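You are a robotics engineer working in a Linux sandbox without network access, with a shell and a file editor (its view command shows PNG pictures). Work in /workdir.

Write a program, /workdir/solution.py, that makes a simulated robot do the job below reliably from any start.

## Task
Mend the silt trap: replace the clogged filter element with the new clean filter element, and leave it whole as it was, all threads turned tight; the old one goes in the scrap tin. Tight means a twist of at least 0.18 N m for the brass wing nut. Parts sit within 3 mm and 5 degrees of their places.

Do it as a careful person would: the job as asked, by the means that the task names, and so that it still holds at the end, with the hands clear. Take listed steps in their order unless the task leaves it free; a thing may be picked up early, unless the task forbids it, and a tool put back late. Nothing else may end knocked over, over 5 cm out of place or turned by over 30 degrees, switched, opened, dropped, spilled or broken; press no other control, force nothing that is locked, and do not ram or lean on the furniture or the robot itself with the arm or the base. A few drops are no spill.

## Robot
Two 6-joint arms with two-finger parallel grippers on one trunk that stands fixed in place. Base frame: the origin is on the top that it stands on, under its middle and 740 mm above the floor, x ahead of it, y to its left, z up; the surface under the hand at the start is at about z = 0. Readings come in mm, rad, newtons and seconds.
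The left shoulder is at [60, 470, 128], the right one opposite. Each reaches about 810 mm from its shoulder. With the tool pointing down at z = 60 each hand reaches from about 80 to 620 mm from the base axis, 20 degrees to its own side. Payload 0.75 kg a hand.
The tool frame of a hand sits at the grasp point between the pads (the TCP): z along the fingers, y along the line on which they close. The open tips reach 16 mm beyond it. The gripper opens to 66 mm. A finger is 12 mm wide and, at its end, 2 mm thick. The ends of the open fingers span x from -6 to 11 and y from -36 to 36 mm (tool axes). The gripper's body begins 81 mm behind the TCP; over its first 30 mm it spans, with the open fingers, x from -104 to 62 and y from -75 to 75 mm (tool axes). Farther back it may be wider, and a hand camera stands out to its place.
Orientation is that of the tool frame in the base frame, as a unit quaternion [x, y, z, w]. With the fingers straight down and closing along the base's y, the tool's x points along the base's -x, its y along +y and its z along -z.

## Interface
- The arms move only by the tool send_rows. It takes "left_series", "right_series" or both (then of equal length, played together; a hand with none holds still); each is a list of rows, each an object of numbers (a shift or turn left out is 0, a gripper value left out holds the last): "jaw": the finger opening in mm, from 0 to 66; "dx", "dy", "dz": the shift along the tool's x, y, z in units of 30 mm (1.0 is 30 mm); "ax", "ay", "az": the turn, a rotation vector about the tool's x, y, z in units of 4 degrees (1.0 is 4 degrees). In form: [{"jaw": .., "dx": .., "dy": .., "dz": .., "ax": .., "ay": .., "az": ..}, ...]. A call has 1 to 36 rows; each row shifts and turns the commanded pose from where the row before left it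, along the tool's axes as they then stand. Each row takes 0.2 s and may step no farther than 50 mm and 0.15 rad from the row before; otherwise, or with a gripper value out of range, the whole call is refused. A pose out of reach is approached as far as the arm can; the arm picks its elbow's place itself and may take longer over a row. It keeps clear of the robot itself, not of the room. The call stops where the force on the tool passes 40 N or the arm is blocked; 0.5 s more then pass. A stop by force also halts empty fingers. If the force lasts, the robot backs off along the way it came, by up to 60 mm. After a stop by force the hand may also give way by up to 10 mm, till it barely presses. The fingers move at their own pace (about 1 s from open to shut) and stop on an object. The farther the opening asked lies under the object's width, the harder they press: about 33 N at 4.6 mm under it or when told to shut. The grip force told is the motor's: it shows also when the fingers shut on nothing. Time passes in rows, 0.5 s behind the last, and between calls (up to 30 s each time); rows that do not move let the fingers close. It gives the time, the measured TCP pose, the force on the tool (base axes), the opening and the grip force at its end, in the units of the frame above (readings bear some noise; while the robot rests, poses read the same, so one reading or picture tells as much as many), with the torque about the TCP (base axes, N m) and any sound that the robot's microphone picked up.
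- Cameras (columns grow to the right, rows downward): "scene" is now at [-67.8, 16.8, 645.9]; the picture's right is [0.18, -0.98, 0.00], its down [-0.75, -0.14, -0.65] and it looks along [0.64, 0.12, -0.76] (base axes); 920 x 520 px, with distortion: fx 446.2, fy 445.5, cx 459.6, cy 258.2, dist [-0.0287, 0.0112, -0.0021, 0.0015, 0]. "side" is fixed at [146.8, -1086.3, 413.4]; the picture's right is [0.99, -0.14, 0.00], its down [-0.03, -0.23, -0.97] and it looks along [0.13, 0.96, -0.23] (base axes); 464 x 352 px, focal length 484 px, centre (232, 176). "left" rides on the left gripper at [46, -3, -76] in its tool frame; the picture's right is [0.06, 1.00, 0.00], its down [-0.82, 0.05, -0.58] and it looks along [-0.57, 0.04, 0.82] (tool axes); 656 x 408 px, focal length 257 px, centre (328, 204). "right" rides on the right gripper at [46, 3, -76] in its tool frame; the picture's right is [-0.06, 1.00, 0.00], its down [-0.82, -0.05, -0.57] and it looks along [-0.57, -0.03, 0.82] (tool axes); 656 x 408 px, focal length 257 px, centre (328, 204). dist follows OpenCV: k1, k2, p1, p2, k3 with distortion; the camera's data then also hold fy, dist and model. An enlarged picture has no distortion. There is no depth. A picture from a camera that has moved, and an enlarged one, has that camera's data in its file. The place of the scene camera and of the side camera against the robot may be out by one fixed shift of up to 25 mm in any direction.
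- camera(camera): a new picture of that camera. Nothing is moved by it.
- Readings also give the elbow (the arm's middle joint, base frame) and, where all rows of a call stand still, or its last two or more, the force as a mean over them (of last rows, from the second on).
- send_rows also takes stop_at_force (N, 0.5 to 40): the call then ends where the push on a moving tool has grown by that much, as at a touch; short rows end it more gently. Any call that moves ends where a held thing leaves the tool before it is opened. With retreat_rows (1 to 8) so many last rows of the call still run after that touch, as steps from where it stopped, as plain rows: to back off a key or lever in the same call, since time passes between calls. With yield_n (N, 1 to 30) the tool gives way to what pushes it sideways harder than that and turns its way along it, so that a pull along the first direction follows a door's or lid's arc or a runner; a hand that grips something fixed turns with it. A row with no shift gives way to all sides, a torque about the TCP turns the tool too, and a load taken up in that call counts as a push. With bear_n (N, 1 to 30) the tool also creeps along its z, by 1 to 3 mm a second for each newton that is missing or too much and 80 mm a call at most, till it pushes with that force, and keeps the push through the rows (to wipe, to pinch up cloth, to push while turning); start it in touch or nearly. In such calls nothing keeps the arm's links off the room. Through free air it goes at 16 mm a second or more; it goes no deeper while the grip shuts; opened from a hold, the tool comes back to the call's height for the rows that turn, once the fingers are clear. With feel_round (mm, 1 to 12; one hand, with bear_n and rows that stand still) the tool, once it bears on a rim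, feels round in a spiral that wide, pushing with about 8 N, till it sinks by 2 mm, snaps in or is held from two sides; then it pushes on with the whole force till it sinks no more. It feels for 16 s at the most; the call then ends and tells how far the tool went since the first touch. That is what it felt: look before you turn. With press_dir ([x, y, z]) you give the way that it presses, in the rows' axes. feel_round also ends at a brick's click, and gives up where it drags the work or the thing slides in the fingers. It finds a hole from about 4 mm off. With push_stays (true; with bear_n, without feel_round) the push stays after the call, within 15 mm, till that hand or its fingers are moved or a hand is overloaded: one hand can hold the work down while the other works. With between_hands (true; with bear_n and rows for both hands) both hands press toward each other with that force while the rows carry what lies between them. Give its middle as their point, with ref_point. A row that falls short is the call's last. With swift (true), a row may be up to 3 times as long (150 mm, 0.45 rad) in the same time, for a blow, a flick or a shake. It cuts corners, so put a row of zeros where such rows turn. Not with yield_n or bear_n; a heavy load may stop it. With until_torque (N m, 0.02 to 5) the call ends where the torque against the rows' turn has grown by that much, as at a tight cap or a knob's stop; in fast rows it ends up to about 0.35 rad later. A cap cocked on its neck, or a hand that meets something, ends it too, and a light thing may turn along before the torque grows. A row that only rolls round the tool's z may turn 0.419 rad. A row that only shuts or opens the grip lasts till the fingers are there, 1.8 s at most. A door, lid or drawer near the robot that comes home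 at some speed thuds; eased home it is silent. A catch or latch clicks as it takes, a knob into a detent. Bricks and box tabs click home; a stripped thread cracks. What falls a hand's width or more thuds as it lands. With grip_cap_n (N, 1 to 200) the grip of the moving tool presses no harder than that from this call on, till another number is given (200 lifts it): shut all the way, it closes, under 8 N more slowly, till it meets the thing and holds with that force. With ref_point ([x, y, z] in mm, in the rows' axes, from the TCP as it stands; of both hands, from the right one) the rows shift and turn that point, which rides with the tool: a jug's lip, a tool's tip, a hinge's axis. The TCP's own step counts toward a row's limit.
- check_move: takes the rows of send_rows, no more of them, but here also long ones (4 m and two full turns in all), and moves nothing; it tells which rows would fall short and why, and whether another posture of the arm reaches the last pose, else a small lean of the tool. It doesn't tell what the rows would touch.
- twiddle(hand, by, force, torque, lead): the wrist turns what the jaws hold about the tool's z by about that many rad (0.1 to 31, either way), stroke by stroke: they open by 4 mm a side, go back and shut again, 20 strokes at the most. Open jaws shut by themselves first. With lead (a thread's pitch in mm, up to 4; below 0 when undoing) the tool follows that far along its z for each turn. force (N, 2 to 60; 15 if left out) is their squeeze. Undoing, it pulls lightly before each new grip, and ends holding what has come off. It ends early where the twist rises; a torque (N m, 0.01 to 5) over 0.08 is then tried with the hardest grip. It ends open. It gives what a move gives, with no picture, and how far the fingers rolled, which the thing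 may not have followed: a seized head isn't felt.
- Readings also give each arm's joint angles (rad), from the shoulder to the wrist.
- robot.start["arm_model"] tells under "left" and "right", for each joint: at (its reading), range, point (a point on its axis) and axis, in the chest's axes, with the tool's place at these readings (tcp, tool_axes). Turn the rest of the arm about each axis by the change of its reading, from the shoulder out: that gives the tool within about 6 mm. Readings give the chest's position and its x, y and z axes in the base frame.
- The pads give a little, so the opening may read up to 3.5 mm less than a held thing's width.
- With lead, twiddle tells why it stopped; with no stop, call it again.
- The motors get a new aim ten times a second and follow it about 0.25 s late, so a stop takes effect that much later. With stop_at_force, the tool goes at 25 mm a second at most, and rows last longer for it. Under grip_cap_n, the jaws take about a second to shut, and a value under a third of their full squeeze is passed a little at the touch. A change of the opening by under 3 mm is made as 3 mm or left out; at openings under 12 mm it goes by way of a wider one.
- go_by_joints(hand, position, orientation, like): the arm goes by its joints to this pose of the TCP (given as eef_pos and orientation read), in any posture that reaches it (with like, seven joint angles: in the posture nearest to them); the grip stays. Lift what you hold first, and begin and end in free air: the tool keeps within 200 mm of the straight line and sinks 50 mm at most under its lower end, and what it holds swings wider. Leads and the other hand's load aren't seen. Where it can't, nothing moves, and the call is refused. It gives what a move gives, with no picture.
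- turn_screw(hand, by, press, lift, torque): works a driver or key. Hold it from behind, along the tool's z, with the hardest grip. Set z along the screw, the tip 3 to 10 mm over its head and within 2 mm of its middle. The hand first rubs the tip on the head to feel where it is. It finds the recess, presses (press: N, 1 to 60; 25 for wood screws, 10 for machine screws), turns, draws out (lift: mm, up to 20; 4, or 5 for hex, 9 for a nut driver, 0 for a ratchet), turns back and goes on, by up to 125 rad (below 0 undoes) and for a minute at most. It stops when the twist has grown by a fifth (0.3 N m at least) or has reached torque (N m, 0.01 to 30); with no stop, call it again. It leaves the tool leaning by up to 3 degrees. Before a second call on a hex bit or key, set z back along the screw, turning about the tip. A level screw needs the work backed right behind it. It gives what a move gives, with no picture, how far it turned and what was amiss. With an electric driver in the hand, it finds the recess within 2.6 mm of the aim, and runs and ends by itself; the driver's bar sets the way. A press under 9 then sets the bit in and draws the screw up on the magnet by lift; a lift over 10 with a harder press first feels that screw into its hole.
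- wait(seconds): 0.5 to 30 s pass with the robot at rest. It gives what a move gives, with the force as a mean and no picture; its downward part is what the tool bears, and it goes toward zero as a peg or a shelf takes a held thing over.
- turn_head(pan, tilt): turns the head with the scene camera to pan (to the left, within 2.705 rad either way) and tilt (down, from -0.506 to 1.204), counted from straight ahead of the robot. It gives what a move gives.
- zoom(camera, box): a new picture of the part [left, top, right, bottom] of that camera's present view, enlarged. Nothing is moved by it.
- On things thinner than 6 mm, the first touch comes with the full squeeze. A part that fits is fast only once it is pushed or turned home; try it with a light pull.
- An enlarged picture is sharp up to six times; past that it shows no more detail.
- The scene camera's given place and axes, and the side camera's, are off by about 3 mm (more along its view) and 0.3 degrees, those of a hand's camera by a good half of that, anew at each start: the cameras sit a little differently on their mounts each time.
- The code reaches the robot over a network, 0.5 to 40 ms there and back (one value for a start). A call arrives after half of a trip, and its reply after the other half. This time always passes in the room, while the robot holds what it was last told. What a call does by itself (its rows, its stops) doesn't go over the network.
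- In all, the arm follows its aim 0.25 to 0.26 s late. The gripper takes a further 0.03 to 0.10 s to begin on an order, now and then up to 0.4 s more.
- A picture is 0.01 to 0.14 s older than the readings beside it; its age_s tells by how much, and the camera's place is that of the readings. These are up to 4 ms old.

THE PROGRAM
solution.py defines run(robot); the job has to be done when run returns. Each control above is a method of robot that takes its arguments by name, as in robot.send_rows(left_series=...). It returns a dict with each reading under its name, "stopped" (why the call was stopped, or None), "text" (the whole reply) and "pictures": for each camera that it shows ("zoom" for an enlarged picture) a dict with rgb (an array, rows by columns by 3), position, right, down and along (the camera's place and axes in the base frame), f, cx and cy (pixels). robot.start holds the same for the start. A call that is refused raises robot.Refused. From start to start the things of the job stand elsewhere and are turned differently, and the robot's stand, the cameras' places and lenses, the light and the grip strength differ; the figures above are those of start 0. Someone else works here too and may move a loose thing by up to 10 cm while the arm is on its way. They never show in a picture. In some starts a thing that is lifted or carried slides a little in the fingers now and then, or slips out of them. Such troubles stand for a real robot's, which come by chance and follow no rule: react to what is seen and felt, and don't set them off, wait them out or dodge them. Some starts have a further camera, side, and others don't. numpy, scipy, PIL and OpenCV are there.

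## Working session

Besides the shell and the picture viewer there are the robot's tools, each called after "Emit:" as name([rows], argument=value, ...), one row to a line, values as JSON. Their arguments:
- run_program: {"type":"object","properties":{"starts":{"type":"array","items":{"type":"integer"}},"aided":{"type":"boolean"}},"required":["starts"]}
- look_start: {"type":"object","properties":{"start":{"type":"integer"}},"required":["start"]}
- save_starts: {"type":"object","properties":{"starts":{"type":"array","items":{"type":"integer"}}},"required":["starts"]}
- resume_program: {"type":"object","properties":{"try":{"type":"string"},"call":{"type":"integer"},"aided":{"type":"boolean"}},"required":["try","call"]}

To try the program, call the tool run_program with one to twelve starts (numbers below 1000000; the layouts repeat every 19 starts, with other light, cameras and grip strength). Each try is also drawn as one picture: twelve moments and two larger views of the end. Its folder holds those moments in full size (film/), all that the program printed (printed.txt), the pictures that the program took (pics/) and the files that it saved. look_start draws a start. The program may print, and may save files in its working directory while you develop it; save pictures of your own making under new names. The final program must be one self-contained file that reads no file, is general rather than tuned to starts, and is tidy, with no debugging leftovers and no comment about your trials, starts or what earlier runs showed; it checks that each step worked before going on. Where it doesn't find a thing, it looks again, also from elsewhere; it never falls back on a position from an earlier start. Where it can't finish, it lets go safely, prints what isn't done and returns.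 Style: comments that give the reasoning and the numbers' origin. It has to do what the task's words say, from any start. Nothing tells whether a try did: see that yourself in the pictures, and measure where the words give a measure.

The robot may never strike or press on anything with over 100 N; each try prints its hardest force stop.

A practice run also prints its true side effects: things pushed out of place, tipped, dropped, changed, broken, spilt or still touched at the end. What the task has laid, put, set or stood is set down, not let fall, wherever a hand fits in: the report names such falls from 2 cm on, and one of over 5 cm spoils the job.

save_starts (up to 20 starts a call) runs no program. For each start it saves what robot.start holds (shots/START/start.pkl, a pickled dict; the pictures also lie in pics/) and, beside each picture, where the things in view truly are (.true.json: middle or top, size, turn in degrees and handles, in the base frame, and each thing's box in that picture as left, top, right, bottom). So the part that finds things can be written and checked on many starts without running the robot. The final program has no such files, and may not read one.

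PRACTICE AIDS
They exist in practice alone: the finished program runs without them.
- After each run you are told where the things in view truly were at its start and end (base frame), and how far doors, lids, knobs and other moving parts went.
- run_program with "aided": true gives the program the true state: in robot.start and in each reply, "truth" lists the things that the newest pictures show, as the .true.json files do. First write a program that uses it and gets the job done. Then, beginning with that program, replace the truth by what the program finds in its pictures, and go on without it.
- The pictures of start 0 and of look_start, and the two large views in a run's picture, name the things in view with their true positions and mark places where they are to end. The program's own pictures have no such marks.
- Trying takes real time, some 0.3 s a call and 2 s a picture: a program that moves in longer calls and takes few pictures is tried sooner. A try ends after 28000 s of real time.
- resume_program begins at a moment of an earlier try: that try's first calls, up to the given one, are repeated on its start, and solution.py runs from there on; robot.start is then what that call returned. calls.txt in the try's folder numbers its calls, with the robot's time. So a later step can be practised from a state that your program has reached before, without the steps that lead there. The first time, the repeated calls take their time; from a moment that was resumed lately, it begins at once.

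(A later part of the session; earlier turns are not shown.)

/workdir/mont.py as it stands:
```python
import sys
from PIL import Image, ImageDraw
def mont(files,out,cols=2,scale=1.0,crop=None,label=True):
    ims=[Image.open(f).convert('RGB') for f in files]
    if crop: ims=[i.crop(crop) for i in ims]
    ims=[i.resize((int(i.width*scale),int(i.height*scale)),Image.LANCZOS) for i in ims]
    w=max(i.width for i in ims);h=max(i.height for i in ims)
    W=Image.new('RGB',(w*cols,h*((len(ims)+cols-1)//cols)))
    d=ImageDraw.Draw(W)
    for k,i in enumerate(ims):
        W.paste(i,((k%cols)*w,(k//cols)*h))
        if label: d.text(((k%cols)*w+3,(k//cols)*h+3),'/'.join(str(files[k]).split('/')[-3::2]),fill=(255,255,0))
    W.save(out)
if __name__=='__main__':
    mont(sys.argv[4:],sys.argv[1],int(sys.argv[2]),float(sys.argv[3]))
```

View /workdir/pics/a.png

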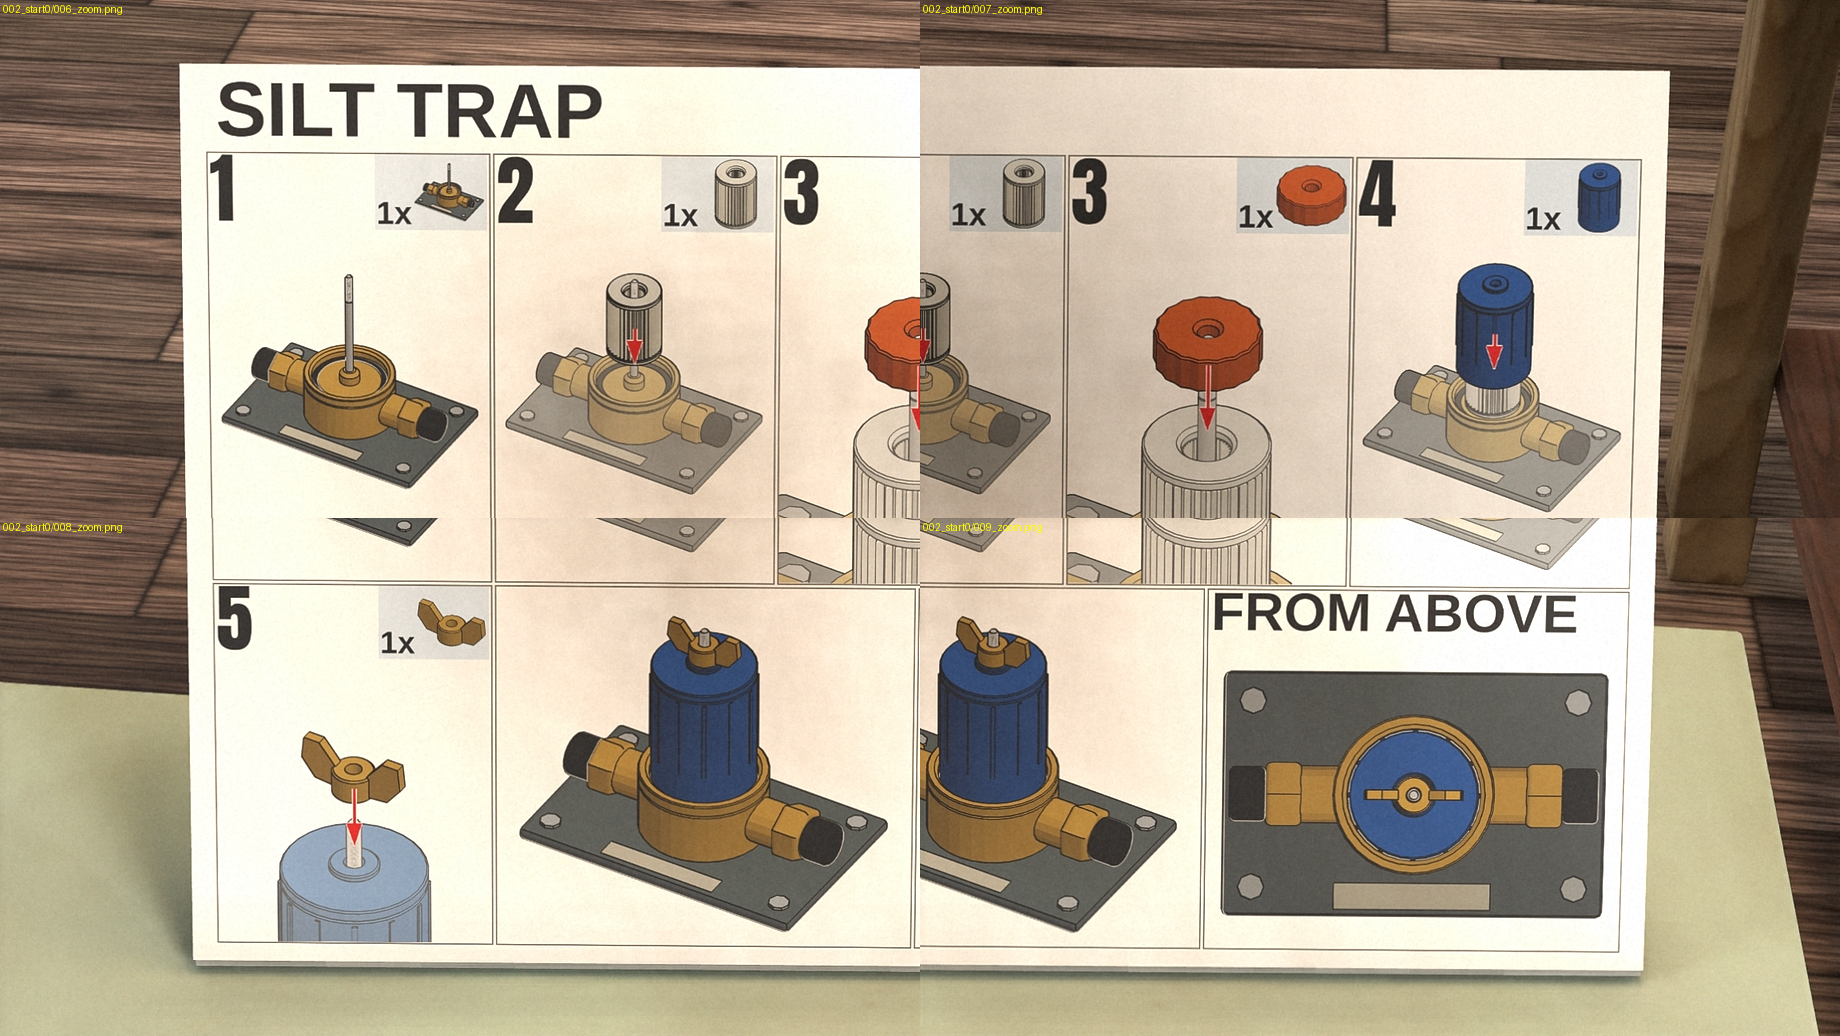

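```bash
cd /workdir; mkdir -p dev; cat > dev/kin.py <<'E'
import numpy as np, pickle
from scipy.spatial.transform import Rotation as Rot
def fk(m,q,chest=np.array([0,0,128.])):
    R=np.eye(3); t=np.zeros(3)
    for j in range(7):
        a=np.array(m['axis'][j],float)
        if not a.any(): continue
        a/=np.linalg.norm(a); p=np.array(m['point'][j],float)
        Rj=Rot.from_rotvec(a*(q[j]-m['at'][j])).as_matrix()
        t=t+R@(p-Rj@p); R=R@Rj
    return R@np.array(m['tcp'])+t+chest, R@np.array(m['tool_axes']).T
if __name__=='__main__':
    d=pickle.load(open('shots/0/start.pkl','rb'))
    for h in('left','right'):
        m=d['arm_model'][h]
        for q in ([0]*7,[0,0,0,0.035,0,0,0],[0,1.22,0,0.035,0,0,0],[0,0,0,np.pi/2,0,0,0]):
            p,R=fk(m,q); print(h,q,p.round(1),R.round(3).tolist())
    m=d['arm_model']['left']
    print(fk(m,[0.431, -0.253, 0.0, 1.689, 0.003, 1.726, 0.431]))
E
python3 dev/kin.py
cat > dev/lib0.py <<'E'
import numpy as np, cv2, json, pickle
from scipy.spatial.transform import Rotation as Rot
def down(yaw=0.0):
    return Rot.from_rotvec([0,0,yaw]).as_matrix()@np.diag([-1.,1,-1])
class Arm:
    def __init__(s,bot,name): s.bot=bot; s.n=name
    @property
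    def p(s): return np.array(s.bot.last[s.n+'_eef_pos'],float)
    @property
    def R(s): return Rot.from_quat(s.bot.last[s.n+'_orientation']).as_matrix()
    @property
    def F(s): return np.array(s.bot.last[s.n+'_ft_force'],float)
    @property
    def q(s): return np.array(s.bot.last[s.n+'_joint angles'],float)
    @property
    def w(s): return s.bot.last[s.n+'_grip_width']
    def rows(s,rows,**k):
        r=s.bot.r.send_rows(**{s.n+'_series':rows},**k); s.bot.last=r
        return r
    def mk(s,dp,R1=None,step=25.,astep=0.12,n=None,jaw=None):
        R=s.R
        rv=np.zeros(3) if R1 is None else Rot.from_matrix(R.T@R1).as_rotvec()
        n=n or max(1,int(np.ceil(np.linalg.norm(dp)/step)),int(np.ceil(np.linalg.norm(rv)/astep)))
        rows=[]
        for i in range(n):
            d=R.T@dp/n/30; a=np.degrees(rv/n)/4
            row=dict(dx=d[0],dy=d[1],dz=d[2],ax=a[0],ay=a[1],az=a[2])
            row={k:float(v) for k,v in row.items()}
            if jaw is not None: row['jaw']=jaw
            rows.append(row); R=R@Rot.from_rotvec(rv/n).as_matrix()
        return rows
    def go(s,p,R=None,it=2,rest=1,**k):
        for i in range(it):
            rows=s.mk(np.array(p,float)-s.p,R,**k)+[{}]*rest
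            while rows:
                r=s.rows(rows[:36]); rows=rows[36:]
        return r
    def st(s,tag=''):
        l=s.bot.last
        print(tag,'t',l['time_s'],s.p,np.degrees(Rot.from_matrix(s.R@down().T).as_rotvec()).round(2),'F',s.F,'T',l[s.n+'_torque'],'w',s.w,l[s.n+'_grasp_force'],'q',s.q,l['stopped'])
class Bot:
    def __init__(s,r):
        s.r=r; s.last=r.start; s.L=Arm(s,'left'); s.Rr=Arm(s,'right'); s.log=[]
    def snap(s,cam,tag='',box=None):
        r=s.r.camera(camera=cam) if box is None else s.r.zoom(camera=cam,box=[float(b) for b in box])
        p=r['pictures'][cam if box is None else 'zoom']
        s.log.append(dict(tag=tag,cam=cam,pic=p,read={k:v for k,v in s.last.items() if k not in('pictures',)},truth=r.get('truth')))
        pickle.dump(s.log[-1],open('snap%03d.pkl'%len(s.log),'wb'))
        return p
def px(P,p):
    d=np.array(P)-p['position']; z=d@p['along']
    return np.array([p['cx']+p['f']*(d@p['right'])/z, p['cy']+p['f']*(d@p['down'])/z])
E
cat > dev/e1.py <<'E'
def run(robot):
    b=Bot(robot); L=b.L; R=b.Rr
    R.go([250,-300,270],down(),it=1)
    print(robot.check_move(left_series=[{'dy':-5.0},{'dz':-2.0},{'dy':-5.0}])['text'])
    T=np.array([285,30,0.])
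    for z,yaw in ((230,0),(190,0),(190,-0.8),(190,-1.57),(190,0.8),(190,1.57),(190,0)):
        L.go(T+[0,0,z],down(yaw),it=1); L.st('a')
        L.go(T+[0,0,z],down(yaw),it=1); L.st('b')
        L.go(T+[0,0,z],down(yaw),it=1); L.st('c')
        b.snap('left')
    for ax in range(3):
        for sg in (1,-1):
            for i in range(6):
                d=np.zeros(3); d[ax]=sg*1.0
                L.rows(L.mk(d)+[{}]); L.st('step %d %d'%(ax,sg))
            b.snap('left')
    for j in (44,20,0):
        L.rows([{'jaw':j}]+[{}]*5); L.st('jaw'); b.snap('left')
    b.snap('left',box=[228,100,428,225])
E
cat dev/lib0.py dev/e1.py > solution.py
```

```text
left [0, 0, 0, 0, 0, 0, 0] [119.6 470.  927.9] [[1.0, 0.001, -0.001], [-0.001, 1.0, -0.0], [0.001, 0.0, 1.0]]
left [0, 0, 0, 0.035, 0, 0, 0] [137.1 470.  927.6] [[0.999, 0.001, 0.034], [-0.001, 1.0, -0.0], [-0.034, -0.0, 0.999]]
left [0, 1.22, 0, 0.035, 0, 0, 0] [837.3 470.1 330.4] [[0.311, 0.0, 0.95], [-0.001, 1.0, 0.0], [-0.95, -0.001, 0.311]]
left [0, 0, 0, 1.5707963267948966, 0, 0, 0] [619.4 470.1 428.1] [[0.001, -0.0, 1.0], [-0.001, 1.0, 0.0], [-1.0, -0.001, 0.001]]
right [0, 0, 0, 0, 0, 0, 0] [ 119.4 -470.1  927.7] [[1.0, -0.001, -0.001], [0.001, 1.0, -0.0], [0.001, 0.0, 1.0]]
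right [0, 0, 0, 0.035, 0, 0, 0] [ 136.9 -470.1  927.4] [[0.999, -0.001, 0.034], [0.001, 1.0, -0.0], [-0.034, 0.0, 0.999]]
right [0, 1.22, 0, 0.035, 0, 0, 0] [ 837.2 -470.1  330.5] [[0.311, -0.0, 0.95], [0.001, 1.0, -0.0], [-0.95, 0.001, 0.311]]
right [0, 0, 0, 1.5707963267948966, 0, 0, 0] [ 619.2 -470.1  428.2] [[0.001, 0.0, 1.0], [0.001, 1.0, -0.0], [-1.0, 0.001, 0.001]]
(array([310.34140502, 354.30311637, 273.97707911]), array([[-9.99844016e-01, -3.82884125e-04, -1.89900228e-02],
       [-5.41117039e-04,  1.00001131e+00,  5.74602877e-03],
       [ 1.89805241e-02,  5.76163015e-03, -9.99754341e-01]]))
```

Emit:
run_program(starts=[0], aided=true)

```text
start 0: the program ran to its end; ended at 72 s after 79 calls; force stops 0; side effects: none; picture: runs/003_start0/film.png
truly, at the start (base frame, mm): clean filter element middle [197.0, 343.0, 38.0], turned -175.0 degrees; silt trap bowl middle [285.0, 30.0, 90.0], turned -90.0 degrees; brass wing nut middle [285.0, 30.0, 141.0], turned -90.0 degrees; scrap tin top [320.0, -160.0, 13.0], turned -90.0 degrees; silt trap head middle [285.0, 30.0, 80.0], turned -90.0 degrees; scrap tin middle [320.0, -160.0, 24.0], turned -90.0 degrees; silt trap board middle [340.0, 50.0, 5.0], turned -90.0 degrees; silt trap leaflet middle [680.0, 80.0, 133.0], turned -85.0 degrees
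truly, at the end (base frame, mm): clean filter element middle [197.0, 343.0, 38.0], turned -175.0 degrees; silt trap bowl middle [285.0, 30.0, 90.0], turned -90.0 degrees; brass wing nut middle [285.0, 30.0, 141.0], turned -90.0 degrees; scrap tin top [320.0, -160.0, 13.0], turned -90.0 degrees; silt trap head middle [285.0, 30.0, 80.0], turned -90.0 degrees; silt trap board middle [340.0, 50.0, 5.0], turned -90.0 degrees; scrap tin middle [320.0, -160.0, 24.0], turned -90.0 degrees; jar of marmalade middle [610.0, -450.0, 170.0], turned 170.0 degrees; silt trap leaflet middle [680.0, 80.0, 133.0], turned -85.0 degrees
 0.34 -0.11] F [-4.6 10.5 -6.8] T [-0.3, -0.17, -0.03] w 65.9 0.0 q [1.096 0.497 0.    0.993 0.003 1.66  1.094] None
step 2 1 t 56.2 [285.   31.4 188.4] [ 0.46  0.34 -0.11] F [-6.  11.6 -7.4] T [-0.28, -0.2, -0.01] w 65.9 0.0 q [1.096 0.497 0.    0.99  0.003 1.663 1.094] None
step 2 1 t 57.1 [284.9  31.4 188.6] [ 0.34  0.34 -0.11] F [-4.9 11.1 -7.1] T [-0.28, -0.18, -0.01] w 65.9 0.0 q [1.096 0.499 0.    0.988 0.003 1.663 1.094] None
step 2 1 t 58.1 [284.6  31.3 190.1] [ 0.34  0.34 -0.11] F [-6.4 12.3 -6.9] T [-0.32, -0.18, -0.01] w 65.9 0.1 q [1.096 0.499 0.    0.984 0.003 1.669 1.094] None
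step 2 1 t 59.0 [284.6  31.3 190.3] [ 0.34  0.34 -0.11] F [-4.7 10.8 -6.8] T [-0.3, -0.17, -0.05] w 65.9 0.0 q [1.096 0.499 0.    0.983 0.003 1.669 1.094] None
step 2 1 t 59.9 [284.7  31.5 191.5] [ 0.34  0.34 -0.11] F [-4.9 12.1 -6.9] T [-0.3, -0.17, -0.02] w 65.9 0.1 q [1.096 0.499 0.    0.977 0.003 1.674 1.094] None
step 2 1 t 60.8 [284.5  31.1 193.3] [ 0.34  0.34 -0.11] F [-5.9 11.4 -7.1] T [-0.28, -0.18, -0.04] w 65.9 0.0 q [1.096 0.499 0.    0.972 0.003 1.677 1.094] None
step 2 -1 t 61.7 [284.6  31.  193.5] [ 0.34  0.34 -0.11] F [-3.3  7.2 -3.7] T [-0.01, -0.08, 0.02] w 65.9 0.0 q [1.096 0.499 0.    0.972 0.003 1.677 1.094] None
step 2 -1 t 62.6 [284.6  30.9 193.6] [ 0.23  0.34 -0.11] F [-1.4  2.8 -0.2] T [0.24, 0.05, -0.04] w 65.9 0.1 q [1.096 0.499 0.    0.972 0.003 1.677 1.094] None
step 2 -1 t 63.5 [284.7  30.7 193.5] [ 0.23  0.34 -0.11] F [-0.4 -2.   2.4] T [0.32, 0.13, -0.03] w 65.9 0.1 q [1.096 0.499 0.    0.972 0.003 1.677 1.094] None
step 2 -1 t 64.5 [284.7  30.7 193.4] [ 0.23  0.34 -0.11] F [ 0.7 -1.5  1.9] T [0.32, 0.13, 0.03] w 65.9 0.0 q [1.096 0.499 0.    0.972 0.003 1.677 1.094] None
step 2 -1 t 65.4 [285.   30.3 193.1] [ 0.11  0.23 -0.11] F [ 1.5 -4.2  3.7] T [0.31, 0.15, 0.01] w 65.9 0.0 q [1.096 0.499 0.    0.972 0.003 1.674 1.094] None
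step 2 -1 t 66.3 [284.8  30.4 190.9] [ 0.11  0.23 -0.11] F [ 4.3 -9.6  6.2] T [0.33, 0.14, -0.04] w 65.9 0.1 q [1.096 0.499 0.    0.979 0.003 1.667 1.094] None
jaw t 68.2 [285.   30.4 187.9] [ 0.11  0.23 -0.11] F [ 5.2 -8.8  4.8] T [0.31, 0.16, -0.02] w 44.0 0.0 q [1.096 0.499 0.    0.99  0.003 1.658 1.094] None
jaw t 70.3 [284.9  30.4 187.8] [ 0.23  0.34 -0.11] F [ 2.6 -4.4  1.6] T [0.19, 0.13, -0.03] w 20.0 0.1 q [1.098 0.499 0.    0.99  0.003 1.658 1.094] None
jaw t 72.3 [284.8  30.4 187.7] [ 0.23  0.23 -0.23] F [ 1.  -2.4  1.3] T [0.09, 0.07, 0.01] w 0.0 25.9 q [1.098 0.499 0.    0.991 0.003 1.658 1.094] None
```

```bash
cd /workdir; cat runs/003_start0/printed.txt; ls runs/003_start0 runs/003_start0/pics; python3 mont.py pics/a.png 3 1 $(ls runs/003_start0/pics/*_left.png | sed -n '2,8p;15,17p') runs/003_start0/pics/*zoom.png
```

```text
left hand would fall short: row 1, 2, 3 (row 1: joint 5 at its end (1 is at the shoulder); short by 17.0 mm and 0.0 rad; no clear posture reaches the last pose from here)
a t 4.9 [285.8  32.2 231.7] [0.11 0.   0.  ] F [-4.4  9.1 -4.6] T [0.02, 0.08, -0.02] w 65.9 0.1 q [1.094 0.525 0.    0.798 0.    1.82  1.094] None
b t 5.8 [285.3  29.  230.7] [-0.11 -0.11  0.  ] F [ -9.4  18.9 -10.5] T [-0.36, -0.14, -0.04] w 65.9 0.1 q [1.1   0.536 0.    0.784 0.    1.82  1.098] None
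c t 6.7 [285.2  28.9 230.6] [-0.11 -0.11  0.  ] F [ 2.6 -4.9  4.9] T [0.19, 0.21, -0.01] w 65.9 0.0 q [1.1   0.536 0.    0.784 0.    1.82  1.098] None
a t 7.8 [285.5  28.6 173.7] [1.49 0.69 0.  ] F [  9.3 -18.3   5.7] T [0.26, 0.24, -0.04] w 65.9 0.1 q [1.1   0.525 0.    0.993 0.    1.653 1.098] None
b t 8.7 [284.1  30.4 185.9] [0.46 0.23 0.  ] F [-0.7  0.9 -6.1] T [-0.29, -0.15, -0.01] w 65.9 0.1 q [1.1   0.501 0.    0.993 0.    1.658 1.098] None
c t 9.7 [284.4  30.  190. ] [0.23 0.11 0.  ] F [-1.1  0.7 -5.9] T [-0.06, -0.08, 0.0] w 65.9 0.1 q [1.1   0.499 0.    0.983 0.    1.665 1.098] None
a t 11.8 [285.   29.8 193.3] [ -0.12  -0.35 -45.54] F [  6.9 -13.3   3.3] T [0.36, 0.1, 0.05] w 65.9 0.1 q [ 1.1    0.494  0.     0.981 -0.002  1.662  0.304] None
b t 12.7 [284.7  29.5 193.4] [ -0.24  -0.35 -46.05] F [  5.8 -12.5   4.1] T [0.32, 0.11, 0.01] w 65.9 0.0 q [1.1   0.494 0.    0.981 0.    1.662 0.297] None
c t 13.6 [285.2  30.1 192.8] [ -0.24  -0.24 -45.9 ] F [  7.  -14.7   5.6] T [0.27, 0.11, 0.07] w 65.9 0.1 q [1.098 0.494 0.    0.983 0.    1.66  0.295] None
a t 15.7 [285.6  30.7 191.2] [  0.    -0.25 -89.84] F [ 3.6 -6.4  2. ] T [0.32, 0.05, 0.02] w 65.9 0.0 q [ 1.096  0.492  0.     0.99   0.     1.656 -0.473] None
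b t 16.6 [285.5  30.7 191.3] [  0.    -0.25 -89.84] F [-1.7  6.  -4.3] T [-0.33, -0.09, -0.03] w 65.9 0.0 q [ 1.096  0.492  0.     0.99   0.     1.656 -0.473] None
c t 17.6 [285.5  30.6 191.5] [ -0.13  -0.38 -89.84] F [ 0.4  0.8 -0.9] T [-0.11, 0.01, -0.03] w 65.9 0.1 q [ 1.096  0.492  0.     0.988  0.     1.656 -0.473] None
a t 22.3 [284.7  30.8 192.8] [-0.12  0.   45.28] F [-1.2  2.2 -0.4] T [0.0, 0.05, -0.07] w 65.9 0.0 q [1.098 0.492 0.    0.984 0.    1.663 1.888] None
b t 23.2 [284.2  30.6 192.7] [ 0.    0.12 45.54] F [-6.7 12.  -5.1] T [0.02, -0.07, -0.02] w 65.9 0.1 q [1.098 0.492 0.    0.984 0.003 1.663 1.894] None
c t 24.1 [285.3  29.  192.5] [-0.59  0.   46.01] F [0.1 0.2 3.3] T [0.28, 0.22, -0.04] w 65.9 0.1 q [1.098 0.494 0.    0.984 0.002 1.655 1.901] None
a t 26.2 [284.6  30.1 189. ] [-0.13  0.13 89.92] F [-1.2  1.3  2.1] T [0.03, -0.02, -0.02] w 65.9 0.1 q [1.098e+00 4.960e-01 0.000e+00 9.930e-01 2.000e-03 1.653e+00 2.665e+00] None
b t 27.1 [285.6  30.4 187.5] [ 0.25 -0.25 90.16] F [-7.8 15.5 -8.1] T [-0.36, -0.1, -0.04] w 65.9 0.0 q [ 1.098e+00  4.990e-01  0.000e+00  9.910e-01 -2.000e-03  1.655e+00
  2.670e+00] None
c t 28.0 [285.   30.1 188.5] [ 0.38 -0.13 90.16] F [-8.7 14.2 -6.6] T [-0.28, -0.22, 0.01] w 65.9 0.2 q [1.098 0.499 0.    0.988 0.    1.66  2.672] None
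a t 31.6 [285.2  29.7 189.4] [0.11 0.   0.23] F [-5.6 11.5 -5.5] T [-0.31, -0.05, 0.02] w 65.9 0.1 q [1.098 0.499 0.    0.983 0.    1.662 1.101] None
b t 32.5 [285.5  29.3 189.7] [ 0.   -0.11 -0.11] F [ 3.7 -7.9  5.3] T [0.31, 0.21, -0.01] w 65.9 0.1 q [1.098 0.499 0.    0.981 0.    1.658 1.096] None
c t 33.4 [285.   29.  189.4] [-0.11  0.   -0.11] F [-0.2  0.1 -0.1] T [-0.29, -0.25, -0.01] w 65.9 0.0 q [1.098 0.499 0.    0.983 0.002 1.658 1.096] None
step 0 1 t 34.3 [285.   29.1 189.4] [-0.11  0.   -0.11] F [-0.7  1.2 -0.7] T [-0.27, -0.19, 0.01] w 65.9 0.1 q [1.098 0.499 0.    0.983 0.002 1.658 1.096] None
step 0 1 t 35.2 [285.2  29.2 189.4] [-0.11  0.11 -0.11] F [-1.7  3.3 -2.5] T [-0.29, -0.22, 0.05] w 65.9 0.2 q [1.098 0.501 0.    0.983 0.002 1.658 1.096] None
step 0 1 t 36.1 [286.1  30.1 189.4] [0.   0.11 0.  ] F [-5.6  9.9 -4.3] T [-0.29, -0.23, 0.05] w 65.9 0.0 q [1.094 0.501 0.    0.983 0.002 1.66  1.094] None
step 0 1 t 37.0 [287.   30.6 189.5] [0.   0.11 0.  ] F [-5.7  9.7 -4.8] T [-0.29, -0.24, 0.05] w 65.9 0.1 q [1.093 0.501 0.    0.983 0.002 1.662 1.093] None
step 0 1 t 38.0 [287.7  30.7 191.1] [-0.11  0.11  0.  ] F [-9.1 15.8 -7.1] T [-0.28, -0.2, 0.04] w 65.9 0.1 q [1.093 0.501 0.    0.977 0.002 1.665 1.091] None
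step 0 1 t 38.9 [288.5  30.9 192.1] [-0.11  0.11  0.  ] F [-9.3 15.1 -6.9] T [-0.23, -0.24, 0.04] w 65.9 0.1 q [1.089 0.501 0.    0.972 0.002 1.667 1.089] None
step 0 -1 t 39.8 [288.6  30.8 192.2] [-0.11  0.    0.  ] F [-8.  14.7 -5.8] T [-0.21, -0.18, 0.01] w 65.9 0.1 q [1.089 0.501 0.    0.972 0.003 1.667 1.089] None
step 0 -1 t 40.7 [288.7  30.8 192.1] [-0.11  0.11  0.  ] F [ 1.6 -5.1  2.9] T [0.21, 0.01, 0.02] w 65.9 0.1 q [1.089 0.501 0.    0.972 0.003 1.667 1.089] None
step 0 -1 t 41.6 [288.6  31.  191.6] [-0.11  0.11  0.  ] F [ 3.3 -6.3  4.7] T [0.28, 0.09, 0.02] w 65.9 0.0 q [1.089 0.501 0.    0.974 0.003 1.667 1.089] None
step 0 -1 t 42.5 [288.4  31.1 191.1] [0.   0.11 0.  ] F [ 4.  -7.8  5.6] T [0.25, 0.06, 0.0] w 65.9 0.1 q [1.089 0.501 0.    0.976 0.003 1.667 1.089] None
step 0 -1 t 43.4 [286.7  30.9 190.3] [ 0.23  0.23 -0.11] F [ 3.3 -4.9  3. ] T [0.26, 0.08, -0.05] w 65.9 0.0 q [1.093 0.501 0.    0.977 0.003 1.667 1.091] None
step 0 -1 t 44.4 [285.8  30.8 189.3] [ 0.34  0.23 -0.11] F [ 5.5 -9.5  5.6] T [0.3, 0.1, -0.05] w 65.9 0.1 q [1.094 0.501 0.    0.981 0.003 1.667 1.093] None
step 1 1 t 45.3 [285.7  30.8 189.2] [ 0.34  0.23 -0.11] F [ 3.5 -7.3  3.6] T [0.24, 0.11, 0.01] w 65.9 0.0 q [1.094 0.501 0.    0.981 0.003 1.667 1.093] None
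step 1 1 t 46.2 [285.3  31.7 185.6] [ 0.57  0.46 -0.11] F [  6.  -12.4   5.7] T [0.33, 0.12, -0.01] w 65.9 0.0 q [1.094 0.501 0.    0.993 0.003 1.662 1.093] None
step 1 1 t 47.1 [285.3  31.8 184.9] [ 0.69  0.46 -0.11] F [  6.8 -12.7   5.5] T [0.32, 0.11, -0.01] w 65.9 0.1 q [1.094 0.501 0.    0.997 0.003 1.66  1.093] None
step 1 1 t 48.0 [284.7  32.8 182.8] [ 0.92  0.57 -0.11] F [  7.4 -15.7   5.5] T [0.32, 0.1, -0.04] w 65.9 0.2 q [1.094 0.501 0.    1.004 0.003 1.658 1.093] None
step 1 1 t 48.9 [284.6  33.3 180.9] [ 1.15  0.69 -0.11] F [  7.7 -16.8   5.6] T [0.33, 0.17, 0.02] w 65.9 0.0 q [1.094 0.501 0.    1.011 0.003 1.655 1.093] None
step 1 1 t 49.8 [284.9  34.  179.2] [1.15 0.8  0.  ] F [  9.  -17.2   5.1] T [0.33, 0.1, 0.01] w 65.9 0.0 q [1.093 0.499 0.    1.018 0.003 1.651 1.093] None
step 1 -1 t 50.8 [284.9  34.1 179.2] [1.15 0.8  0.  ] F [  6.7 -14.2   3.6] T [0.32, 0.09, 0.04] w 65.9 0.1 q [1.093 0.499 0.    1.018 0.003 1.649 1.093] None
step 1 -1 t 51.7 [284.9  34.1 179.4] [1.15 0.8  0.  ] F [ 1.4 -4.2 -0.6] T [0.07, 0.03, 0.05] w 65.9 0.1 q [1.093 0.499 0.    1.018 0.003 1.649 1.093] None
step 1 -1 t 52.6 [285.   34.1 179.7] [1.15 0.8  0.  ] F [-2.4  3.8 -4.9] T [-0.07, -0.11, -0.02] w 65.9 0.0 q [1.093 0.499 0.    1.018 0.003 1.649 1.093] None
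step 1 -1 t 53.5 [285.4  33.  183.1] [0.8  0.57 0.  ] F [-3.   8.3 -7.5] T [-0.31, -0.22, 0.0] w 65.9 0.1 q [1.093 0.499 0.    1.007 0.003 1.653 1.093] None
step 1 -1 t 54.4 [285.2  32.2 185.3] [ 0.46  0.46 -0.11] F [-4.5 10.5 -5.9] T [-0.31, -0.16, -0.02] w 65.9 0.1 q [1.094 0.497 0.    1.    0.003 1.656 1.093] None
step 1 -1 t 55.3 [284.9  31.4 187.2] [ 0.46  0.34 -0.11] F [-4.6 10.5 -6.8] T [-0.3, -0.17, -0.03] w 65.9 0.0 q [1.096 0.497 0.    0.993 0.003 1.66  1.094] None
step 2 1 t 56.2 [285.   31.4 188.4] [ 0.46  0.34 -0.11] F [-6.  11.6 -7.4] T [-0.28, -0.2, -0.01] w 65.9 0.0 q [1.096 0.497 0.    0.99  0.003 1.663 1.094] None
step 2 1 t 57.1 [284.9  31.4 188.6] [ 0.34  0.34 -0.11] F [-4.9 11.1 -7.1] T [-0.28, -0.18, -0.01] w 65.9 0.0 q [1.096 0.499 0.    0.988 0.003 1.663 1.094] None
step 2 1 t 58.1 [284.6  31.3 190.1] [ 0.34  0.34 -0.11] F [-6.4 12.3 -6.9] T [-0.32, -0.18, -0.01] w 65.9 0.1 q [1.096 0.499 0.    0.984 0.003 1.669 1.094] None
step 2 1 t 59.0 [284.6  31.3 190.3] [ 0.34  0.34 -0.11] F [-4.7 10.8 -6.8] T [-0.3, -0.17, -0.05] w 65.9 0.0 q [1.096 0.499 0.    0.983 0.003 1.669 1.094] None
step 2 1 t 59.9 [284.7  31.5 191.5] [ 0.34  0.34 -0.11] F [-4.9 12.1 -6.9] T [-0.3, -0.17, -0.02] w 65.9 0.1 q [1.096 0.499 0.    0.977 0.003 1.674 1.094] None
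step 2 1 t 60.8 [284.5  31.1 193.3] [ 0.34  0.34 -0.11] F [-5.9 11.4 -7.1] T [-0.28, -0.18, -0.04] w 65.9 0.0 q [1.096 0.499 0.    0.972 0.003 1.677 1.094] None
step 2 -1 t 61.7 [284.6  31.  193.5] [ 0.34  0.34 -0.11] F [-3.3  7.2 -3.7] T [-0.01, -0.08, 0.02] w 65.9 0.0 q [1.096 0.499 0.    0.972 0.003 1.677 1.094] None
step 2 -1 t 62.6 [284.6  30.9 193.6] [ 0.23  0.34 -0.11] F [-1.4  2.8 -0.2] T [0.24, 0.05, -0.04] w 65.9 0.1 q [1.096 0.499 0.    0.972 0.003 1.677 1.094] None
step 2 -1 t 63.5 [284.7  30.7 193.5] [ 0.23  0.34 -0.11] F [-0.4 -2.   2.4] T [0.32, 0.13, -0.03] w 65.9 0.1 q [1.096 0.499 0.    0.972 0.003 1.677 1.094] None
step 2 -1 t 64.5 [284.7  30.7 193.4] [ 0.23  0.34 -0.11] F [ 0.7 -1.5  1.9] T [0.32, 0.13, 0.03] w 65.9 0.0 q [1.096 0.499 0.    0.972 0.003 1.677 1.094] None
step 2 -1 t 65.4 [285.   30.3 193.1] [ 0.11  0.23 -0.11] F [ 1.5 -4.2  3.7] T [0.31, 0.15, 0.01] w 65.9 0.0 q [1.096 0.499 0.    0.972 0.003 1.674 1.094] None
step 2 -1 t 66.3 [284.8  30.4 190.9] [ 0.11  0.23 -0.11] F [ 4.3 -9.6  6.2] T [0.33, 0.14, -0.04] w 65.9 0.1 q [1.096 0.499 0.    0.979 0.003 1.667 1.094] None
jaw t 68.2 [285.   30.4 187.9] [ 0.11  0.23 -0.11] F [ 5.2 -8.8  4.8] T [0.31, 0.16, -0.02] w 44.0 0.0 q [1.096 0.499 0.    0.99  0.003 1.658 1.094] None
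jaw t 70.3 [284.9  30.4 187.8] [ 0.23  0.34 -0.11] F [ 2.6 -4.4  1.6] T [0.19, 0.13, -0.03] w 20.0 0.1 q [1.098 0.499 0.    0.99  0.003 1.658 1.094] None
jaw t 72.3 [284.8  30.4 187.7] [ 0.23  0.23 -0.23] F [ 1.  -2.4  1.3] T [0.09, 0.07, 0.01] w 0.0 25.9 q [1.098 0.499 0.    0.991 0.003 1.658 1.094] None
runs/003_start0:
calls.txt
film
film.png
pics
printed.txt
snap001.pkl
snap002.pkl
snap003.pkl
snap004.pkl
snap005.pkl
snap006.pkl
snap007.pkl
snap008.pkl
snap009.pkl
snap010.pkl
snap011.pkl
snap012.pkl
snap013.pkl
snap014.pkl
snap015.pkl
snap016.pkl
snap017.pkl
solution.py

runs/003_start0/pics:
000_left.json
000_left.png
000_right.json
000_right.png
000_scene.json
000_scene.png
000_side.json
000_side.png
007_left.json
007_left.png
011_left.json
011_left.png
016_left.json
016_left.png
021_left.json
021_left.png
026_left.json
026_left.png
030_left.json
030_left.png
035_left.json
035_left.png
043_left.json
043_left.png
051_left.json
051_left.png
059_left.json
059_left.png
067_left.json
067_left.png
075_left.json
075_left.png
083_left.json
083_left.png
085_left.json
085_left.png
088_left.json
088_left.png
090_left.json
090_left.png
091_zoom.json
091_zoom.png
```

View /workdir/pics/a.png

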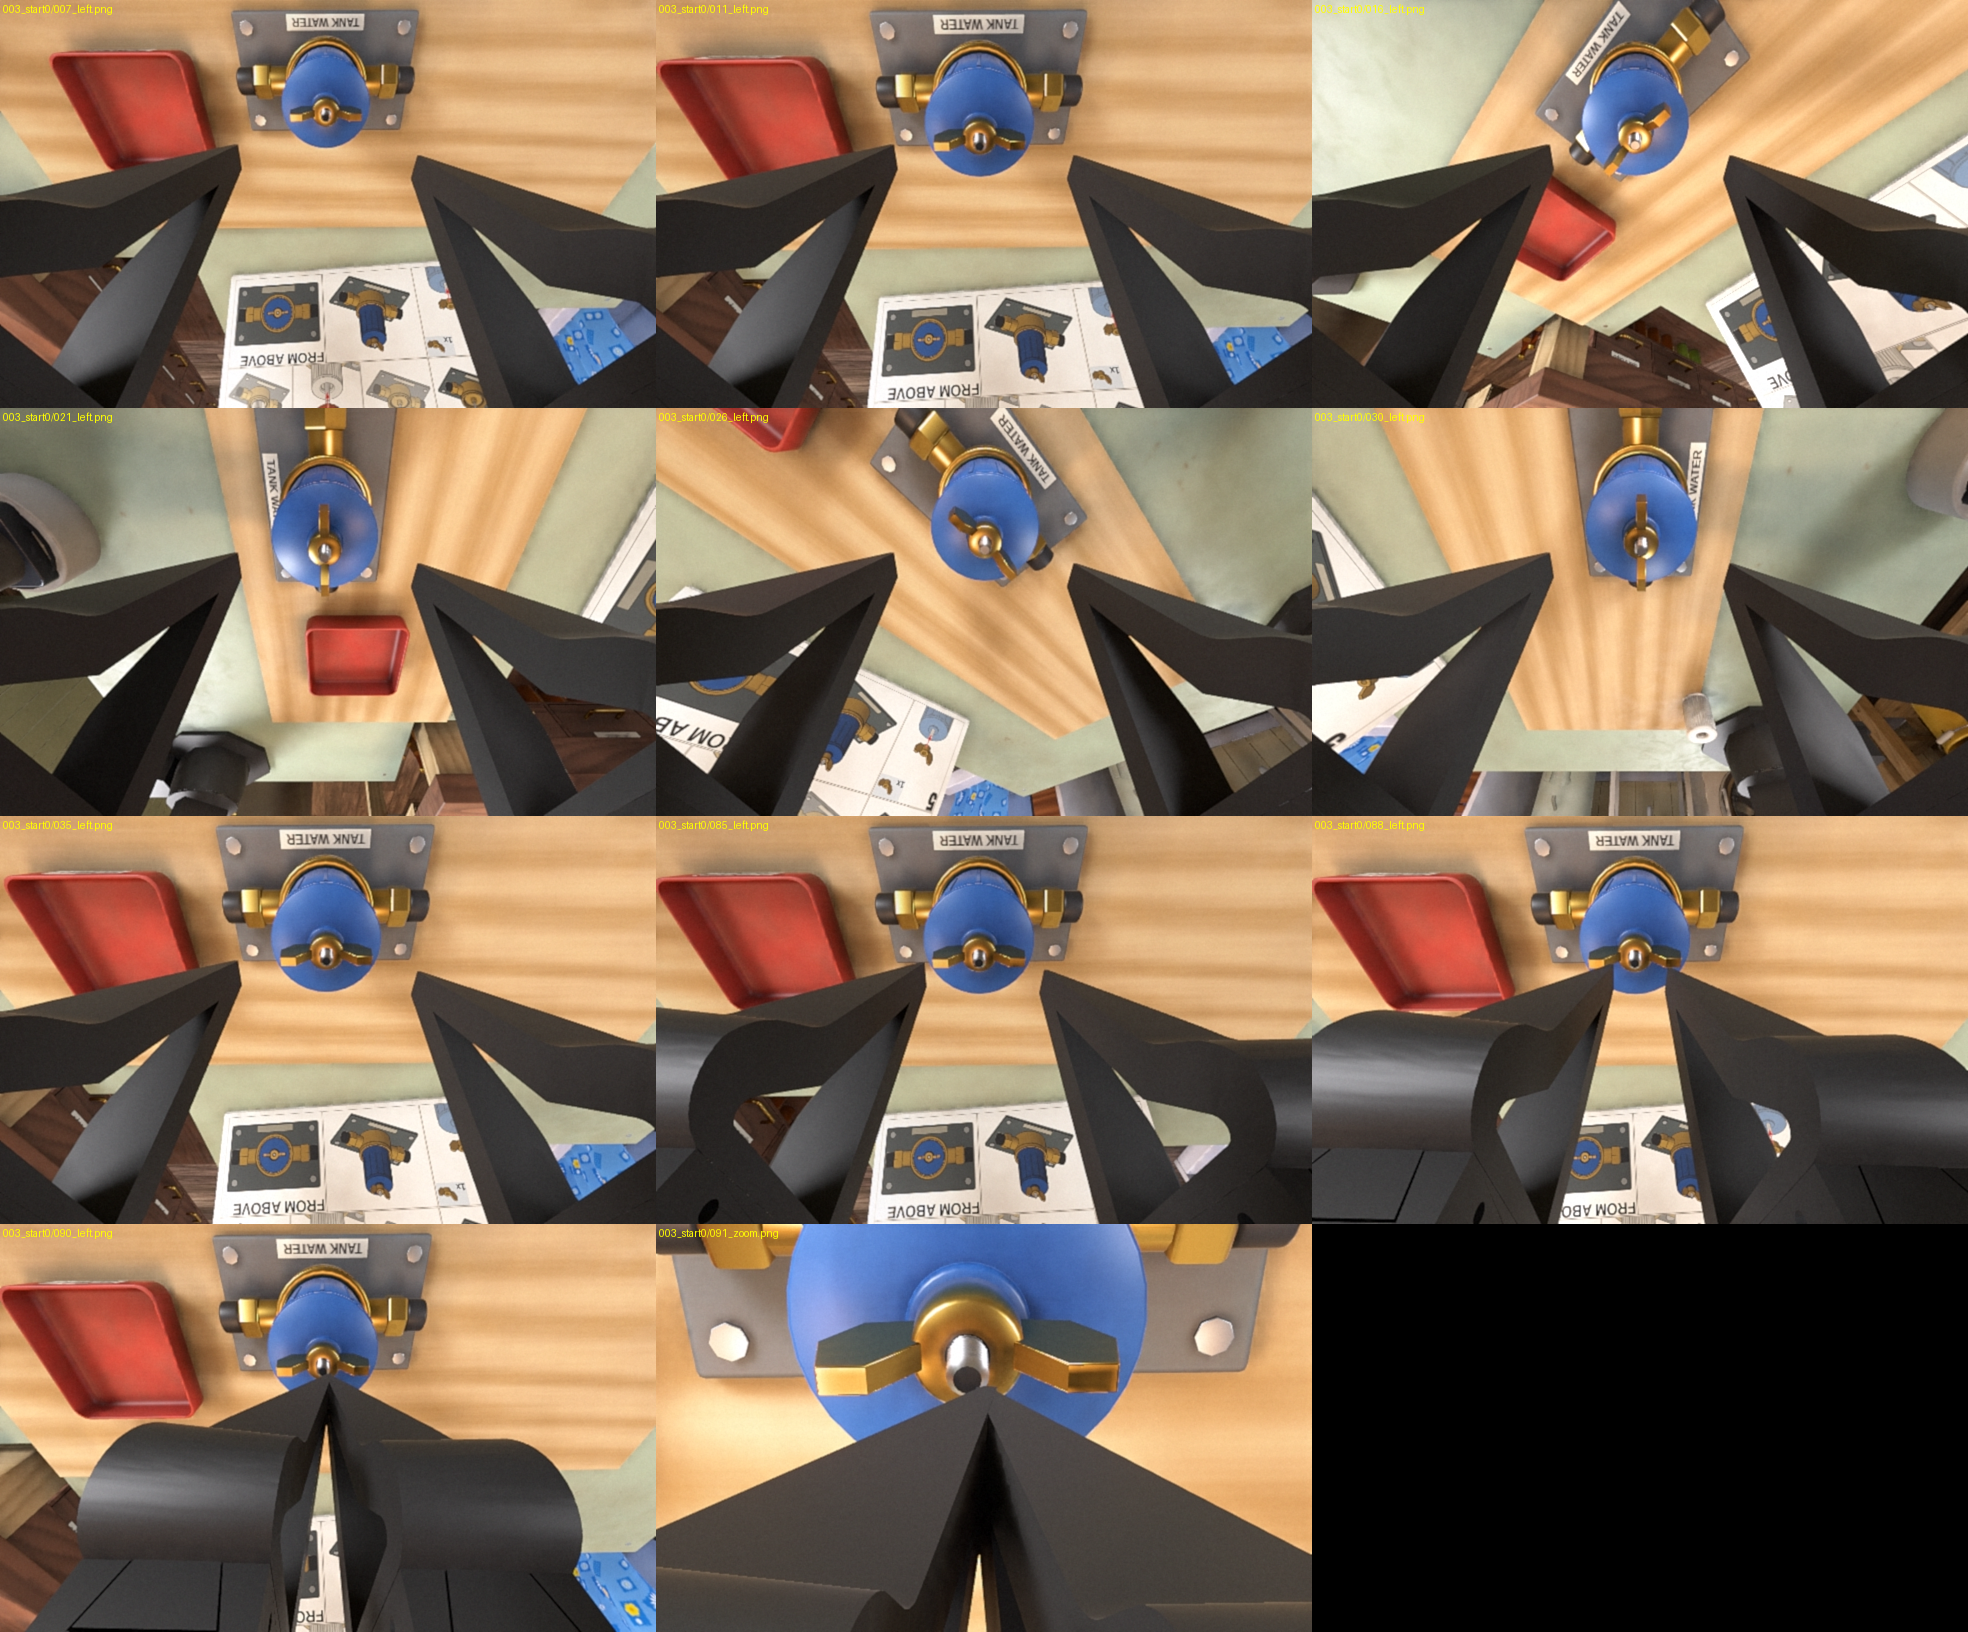

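```bash
cd /workdir; cat > dev/pnp1.py <<'E'
import numpy as np, cv2, pickle, glob, json, sys
from scipy.spatial.transform import Rotation as Rot
from scipy.optimize import least_squares
from PIL import Image
np.set_printoptions(suppress=True,precision=2,linewidth=200)
def px(P,p):
    d=np.array(P)-p['position']; z=d@p['along']
    return np.stack([p['cx']+p['f']*(d@p['right'])/z, p['cy']+p['f']*(d@p['down'])/z],-1)
def load(f):
    p={k:np.array(v) if isinstance(v,list) else v for k,v in json.load(open(f[:-4]+'.json')).items()}
    p['rgb']=np.array(Image.open(f).convert('RGB')); return p
def hit(uv,p,z):
    d=p['along']+p['right']*(uv[0]-p['cx'])/p['f']+p['down']*(uv[1]-p['cy'])/p['f']
    return p['position']+d*(z-p['position'][2])/d[2]
def blob(p,uv,r):
    g=p['rgb'][...,2].astype(float); u,v=int(uv[0]),int(uv[1])
    for it in range(3):
        y0=max(0,v-r);x0=max(0,u-r)
        w=g[y0:v+r+1,x0:u+r+1]; lo=np.median(w); hi=np.percentile(w,95)
        m=np.clip((w-(lo+.25*(hi-lo)))/(.3*(hi-lo)),0,1)
        n,l,st,c=cv2.connectedComponentsWithStats((m>0).astype(np.uint8))
        k=1+np.argmin(np.hypot(c[1:,0]+x0-u,c[1:,1]+y0-v)-np.sqrt(st[1:,4])); m=m*(l==k)
        yy,xx=np.mgrid[:w.shape[0],:w.shape[1]]
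        uu=(m*xx).sum()/m.sum()+x0; vv=(m*yy).sum()/m.sum()+y0; u,v=int(uu),int(vv)
    return np.array([uu+.5,vv+.5])
if __name__=='__main__':
    p=load('runs/002_start0/pics/010_zoom.png')
    B=[blob(p,uv,28) for uv in ((256,163),(673,204),(212,409),(674,459))]
    C=[(228,133),(711,179),(166,452)]
    for z in (13,15,17):
        print(z,[hit(b,p,z) for b in B],[hit(b,p,z) for b in C])
    print(hit((460,59),p,151))
    P=np.array([[285+a*42,30+b*72,16] for a in(-1,1) for b in(-1,1)],float)
    for f in sorted(glob.glob('runs/003_start0/snap*.pkl')):
        s=pickle.load(open(f,'rb')); p=s['pic']
        if p['f']>300 or abs(p['right'][0])>.2: continue
        init=px(P,p); 
        uv=np.array([blob(p,a,14) for a in init])
        def cam(x):
            R=Rot.from_rotvec(x[3:]).as_matrix()
            return dict(p,position=p['position']+x[:3],right=R@p['right'],down=R@p['down'],along=R@p['along'])
        r=least_squares(lambda x:(px(P,cam(x))-uv).ravel(),np.zeros(6))
        R=Rot.from_rotvec(r.x[3:]).as_matrix(); tcp=np.array(s['read']['left_eef_pos'])
        print(f[-11:],r.x[:3],np.degrees(r.x[3:]),'tcp err',R@(tcp-p['position'])+p['position']+r.x[:3]-tcp,'res',np.abs(r.fun).max().round(2),s['read']['left_ft_force'],s['read']['left_torque'])
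E
python3 dev/pnp1.py; ls -l --time-style=full-iso runs/003_start0/{solution.py,film.png,printed.txt,pics/000_left.png}
```

```text
13 [array([346.31, 105.42,  13.  ]), array([345.78, -39.51,  13.  ]), array([261.71, 105.32,  13.  ]), array([261.31, -39.39,  13.  ])] [array([357.2 , 117.46,  13.  ]), array([356.82, -52.12,  13.  ]), array([247.74, 117.73,  13.  ])]
15 [array([345.09, 105.13,  15.  ]), array([344.57, -39.36,  15.  ]), array([260.75, 105.03,  15.  ]), array([260.35, -39.23,  15.  ])] [array([355.96, 117.13,  15.  ]), array([355.58, -51.93,  15.  ]), array([246.82, 117.4 ,  15.  ])]
17 [array([343.88, 104.84,  17.  ]), array([343.36, -39.2 ,  17.  ]), array([259.8 , 104.74,  17.  ]), array([259.4 , -39.08,  17.  ])] [array([354.71, 116.81,  17.  ]), array([354.33, -51.74,  17.  ]), array([245.91, 117.08,  17.  ])]
[301.16  32.55 151.  ]
snap001.pkl [ 0.53  4.06 -6.14] [ 0.48 -0.04 -3.73] tcp err [ 0.66  1.66 -6.1 ] res 0.13 [2.6, -4.9, 4.9] [0.19, 0.21, -0.01]
snap002.pkl [ 0.05  3.6  -6.08] [ 0.53 -0.12 -3.78] tcp err [ 0.32  1.25 -5.96] res 0.09 [-1.1, 0.7, -5.9] [-0.06, -0.08, 0.0]
snap007.pkl [-0.05  3.45 -6.06] [ 0.55 -0.21 -3.74] tcp err [ 0.3   1.14 -5.88] res 0.14 [-0.2, 0.1, -0.1] [-0.29, -0.25, -0.01]
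snap008.pkl [-0.11  2.82 -6.16] [ 0.65 -0.23 -3.72] tcp err [ 0.26  0.65 -5.96] res 0.06 [-9.3, 15.1, -6.9] [-0.23, -0.24, 0.04]
snap009.pkl [ 0.45  4.08 -5.78] [ 0.39 -0.05 -3.76] tcp err [ 0.61  1.57 -5.73] res 0.11 [5.5, -9.5, 5.6] [0.3, 0.1, -0.05]
snap010.pkl [-1.3   4.77 -6.16] [ 0.2  -0.39 -3.77] tcp err [-0.61  2.05 -5.83] res 0.15 [9.0, -17.2, 5.1] [0.33, 0.1, 0.01]
snap011.pkl [ 0.29  4.45 -6.18] [ 0.36 -0.07 -3.76] tcp err [ 0.49  1.92 -6.11] res 0.14 [-4.6, 10.5, -6.8] [-0.3, -0.17, -0.03]
snap012.pkl [-0.81  4.57 -6.22] [ 0.27 -0.33 -3.76] tcp err [-0.31  1.9  -5.95] res 0.18 [-5.9, 11.4, -7.1] [-0.28, -0.18, -0.04]
snap013.pkl [-0.49  3.32 -6.23] [ 0.58 -0.26 -3.76] tcp err [-0.07  1.07 -6.01] res 0.12 [4.3, -9.6, 6.2] [0.33, 0.14, -0.04]
snap014.pkl [-0.73  4.04 -6.4 ] [ 0.43 -0.32 -3.77] tcp err [-0.21  1.57 -6.14] res 0.12 [5.2, -8.8, 4.8] [0.31, 0.16, -0.02]
snap015.pkl [-0.79  2.66 -6.27] [ 0.73 -0.34 -3.76] tcp err [-0.23  0.58 -5.97] res 0.12 [2.6, -4.4, 1.6] [0.19, 0.13, -0.03]
snap016.pkl [-0.78  2.51 -6.24] [ 0.77 -0.33 -3.75] tcp err [-0.24  0.5  -5.95] res 0.15 [1.0, -2.4, 1.3] [0.09, 0.07, 0.01]
-rw-r--r-- 1 agent agent 1574757 1970-01-01 00:00:00.000000000 +0000 runs/003_start0/film.png
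-rw-r--r-- 1 agent agent  376693 1970-01-01 00:00:00.000000000 +0000 runs/003_start0/pics/000_left.png
-rw-r--r-- 1 agent agent    9675 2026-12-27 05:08:08.959475154 +0000 runs/003_start0/printed.txt
-rw-r--r-- 1 agent agent    3281 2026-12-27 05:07:36.013095585 +0000 runs/003_start0/solution.py
```

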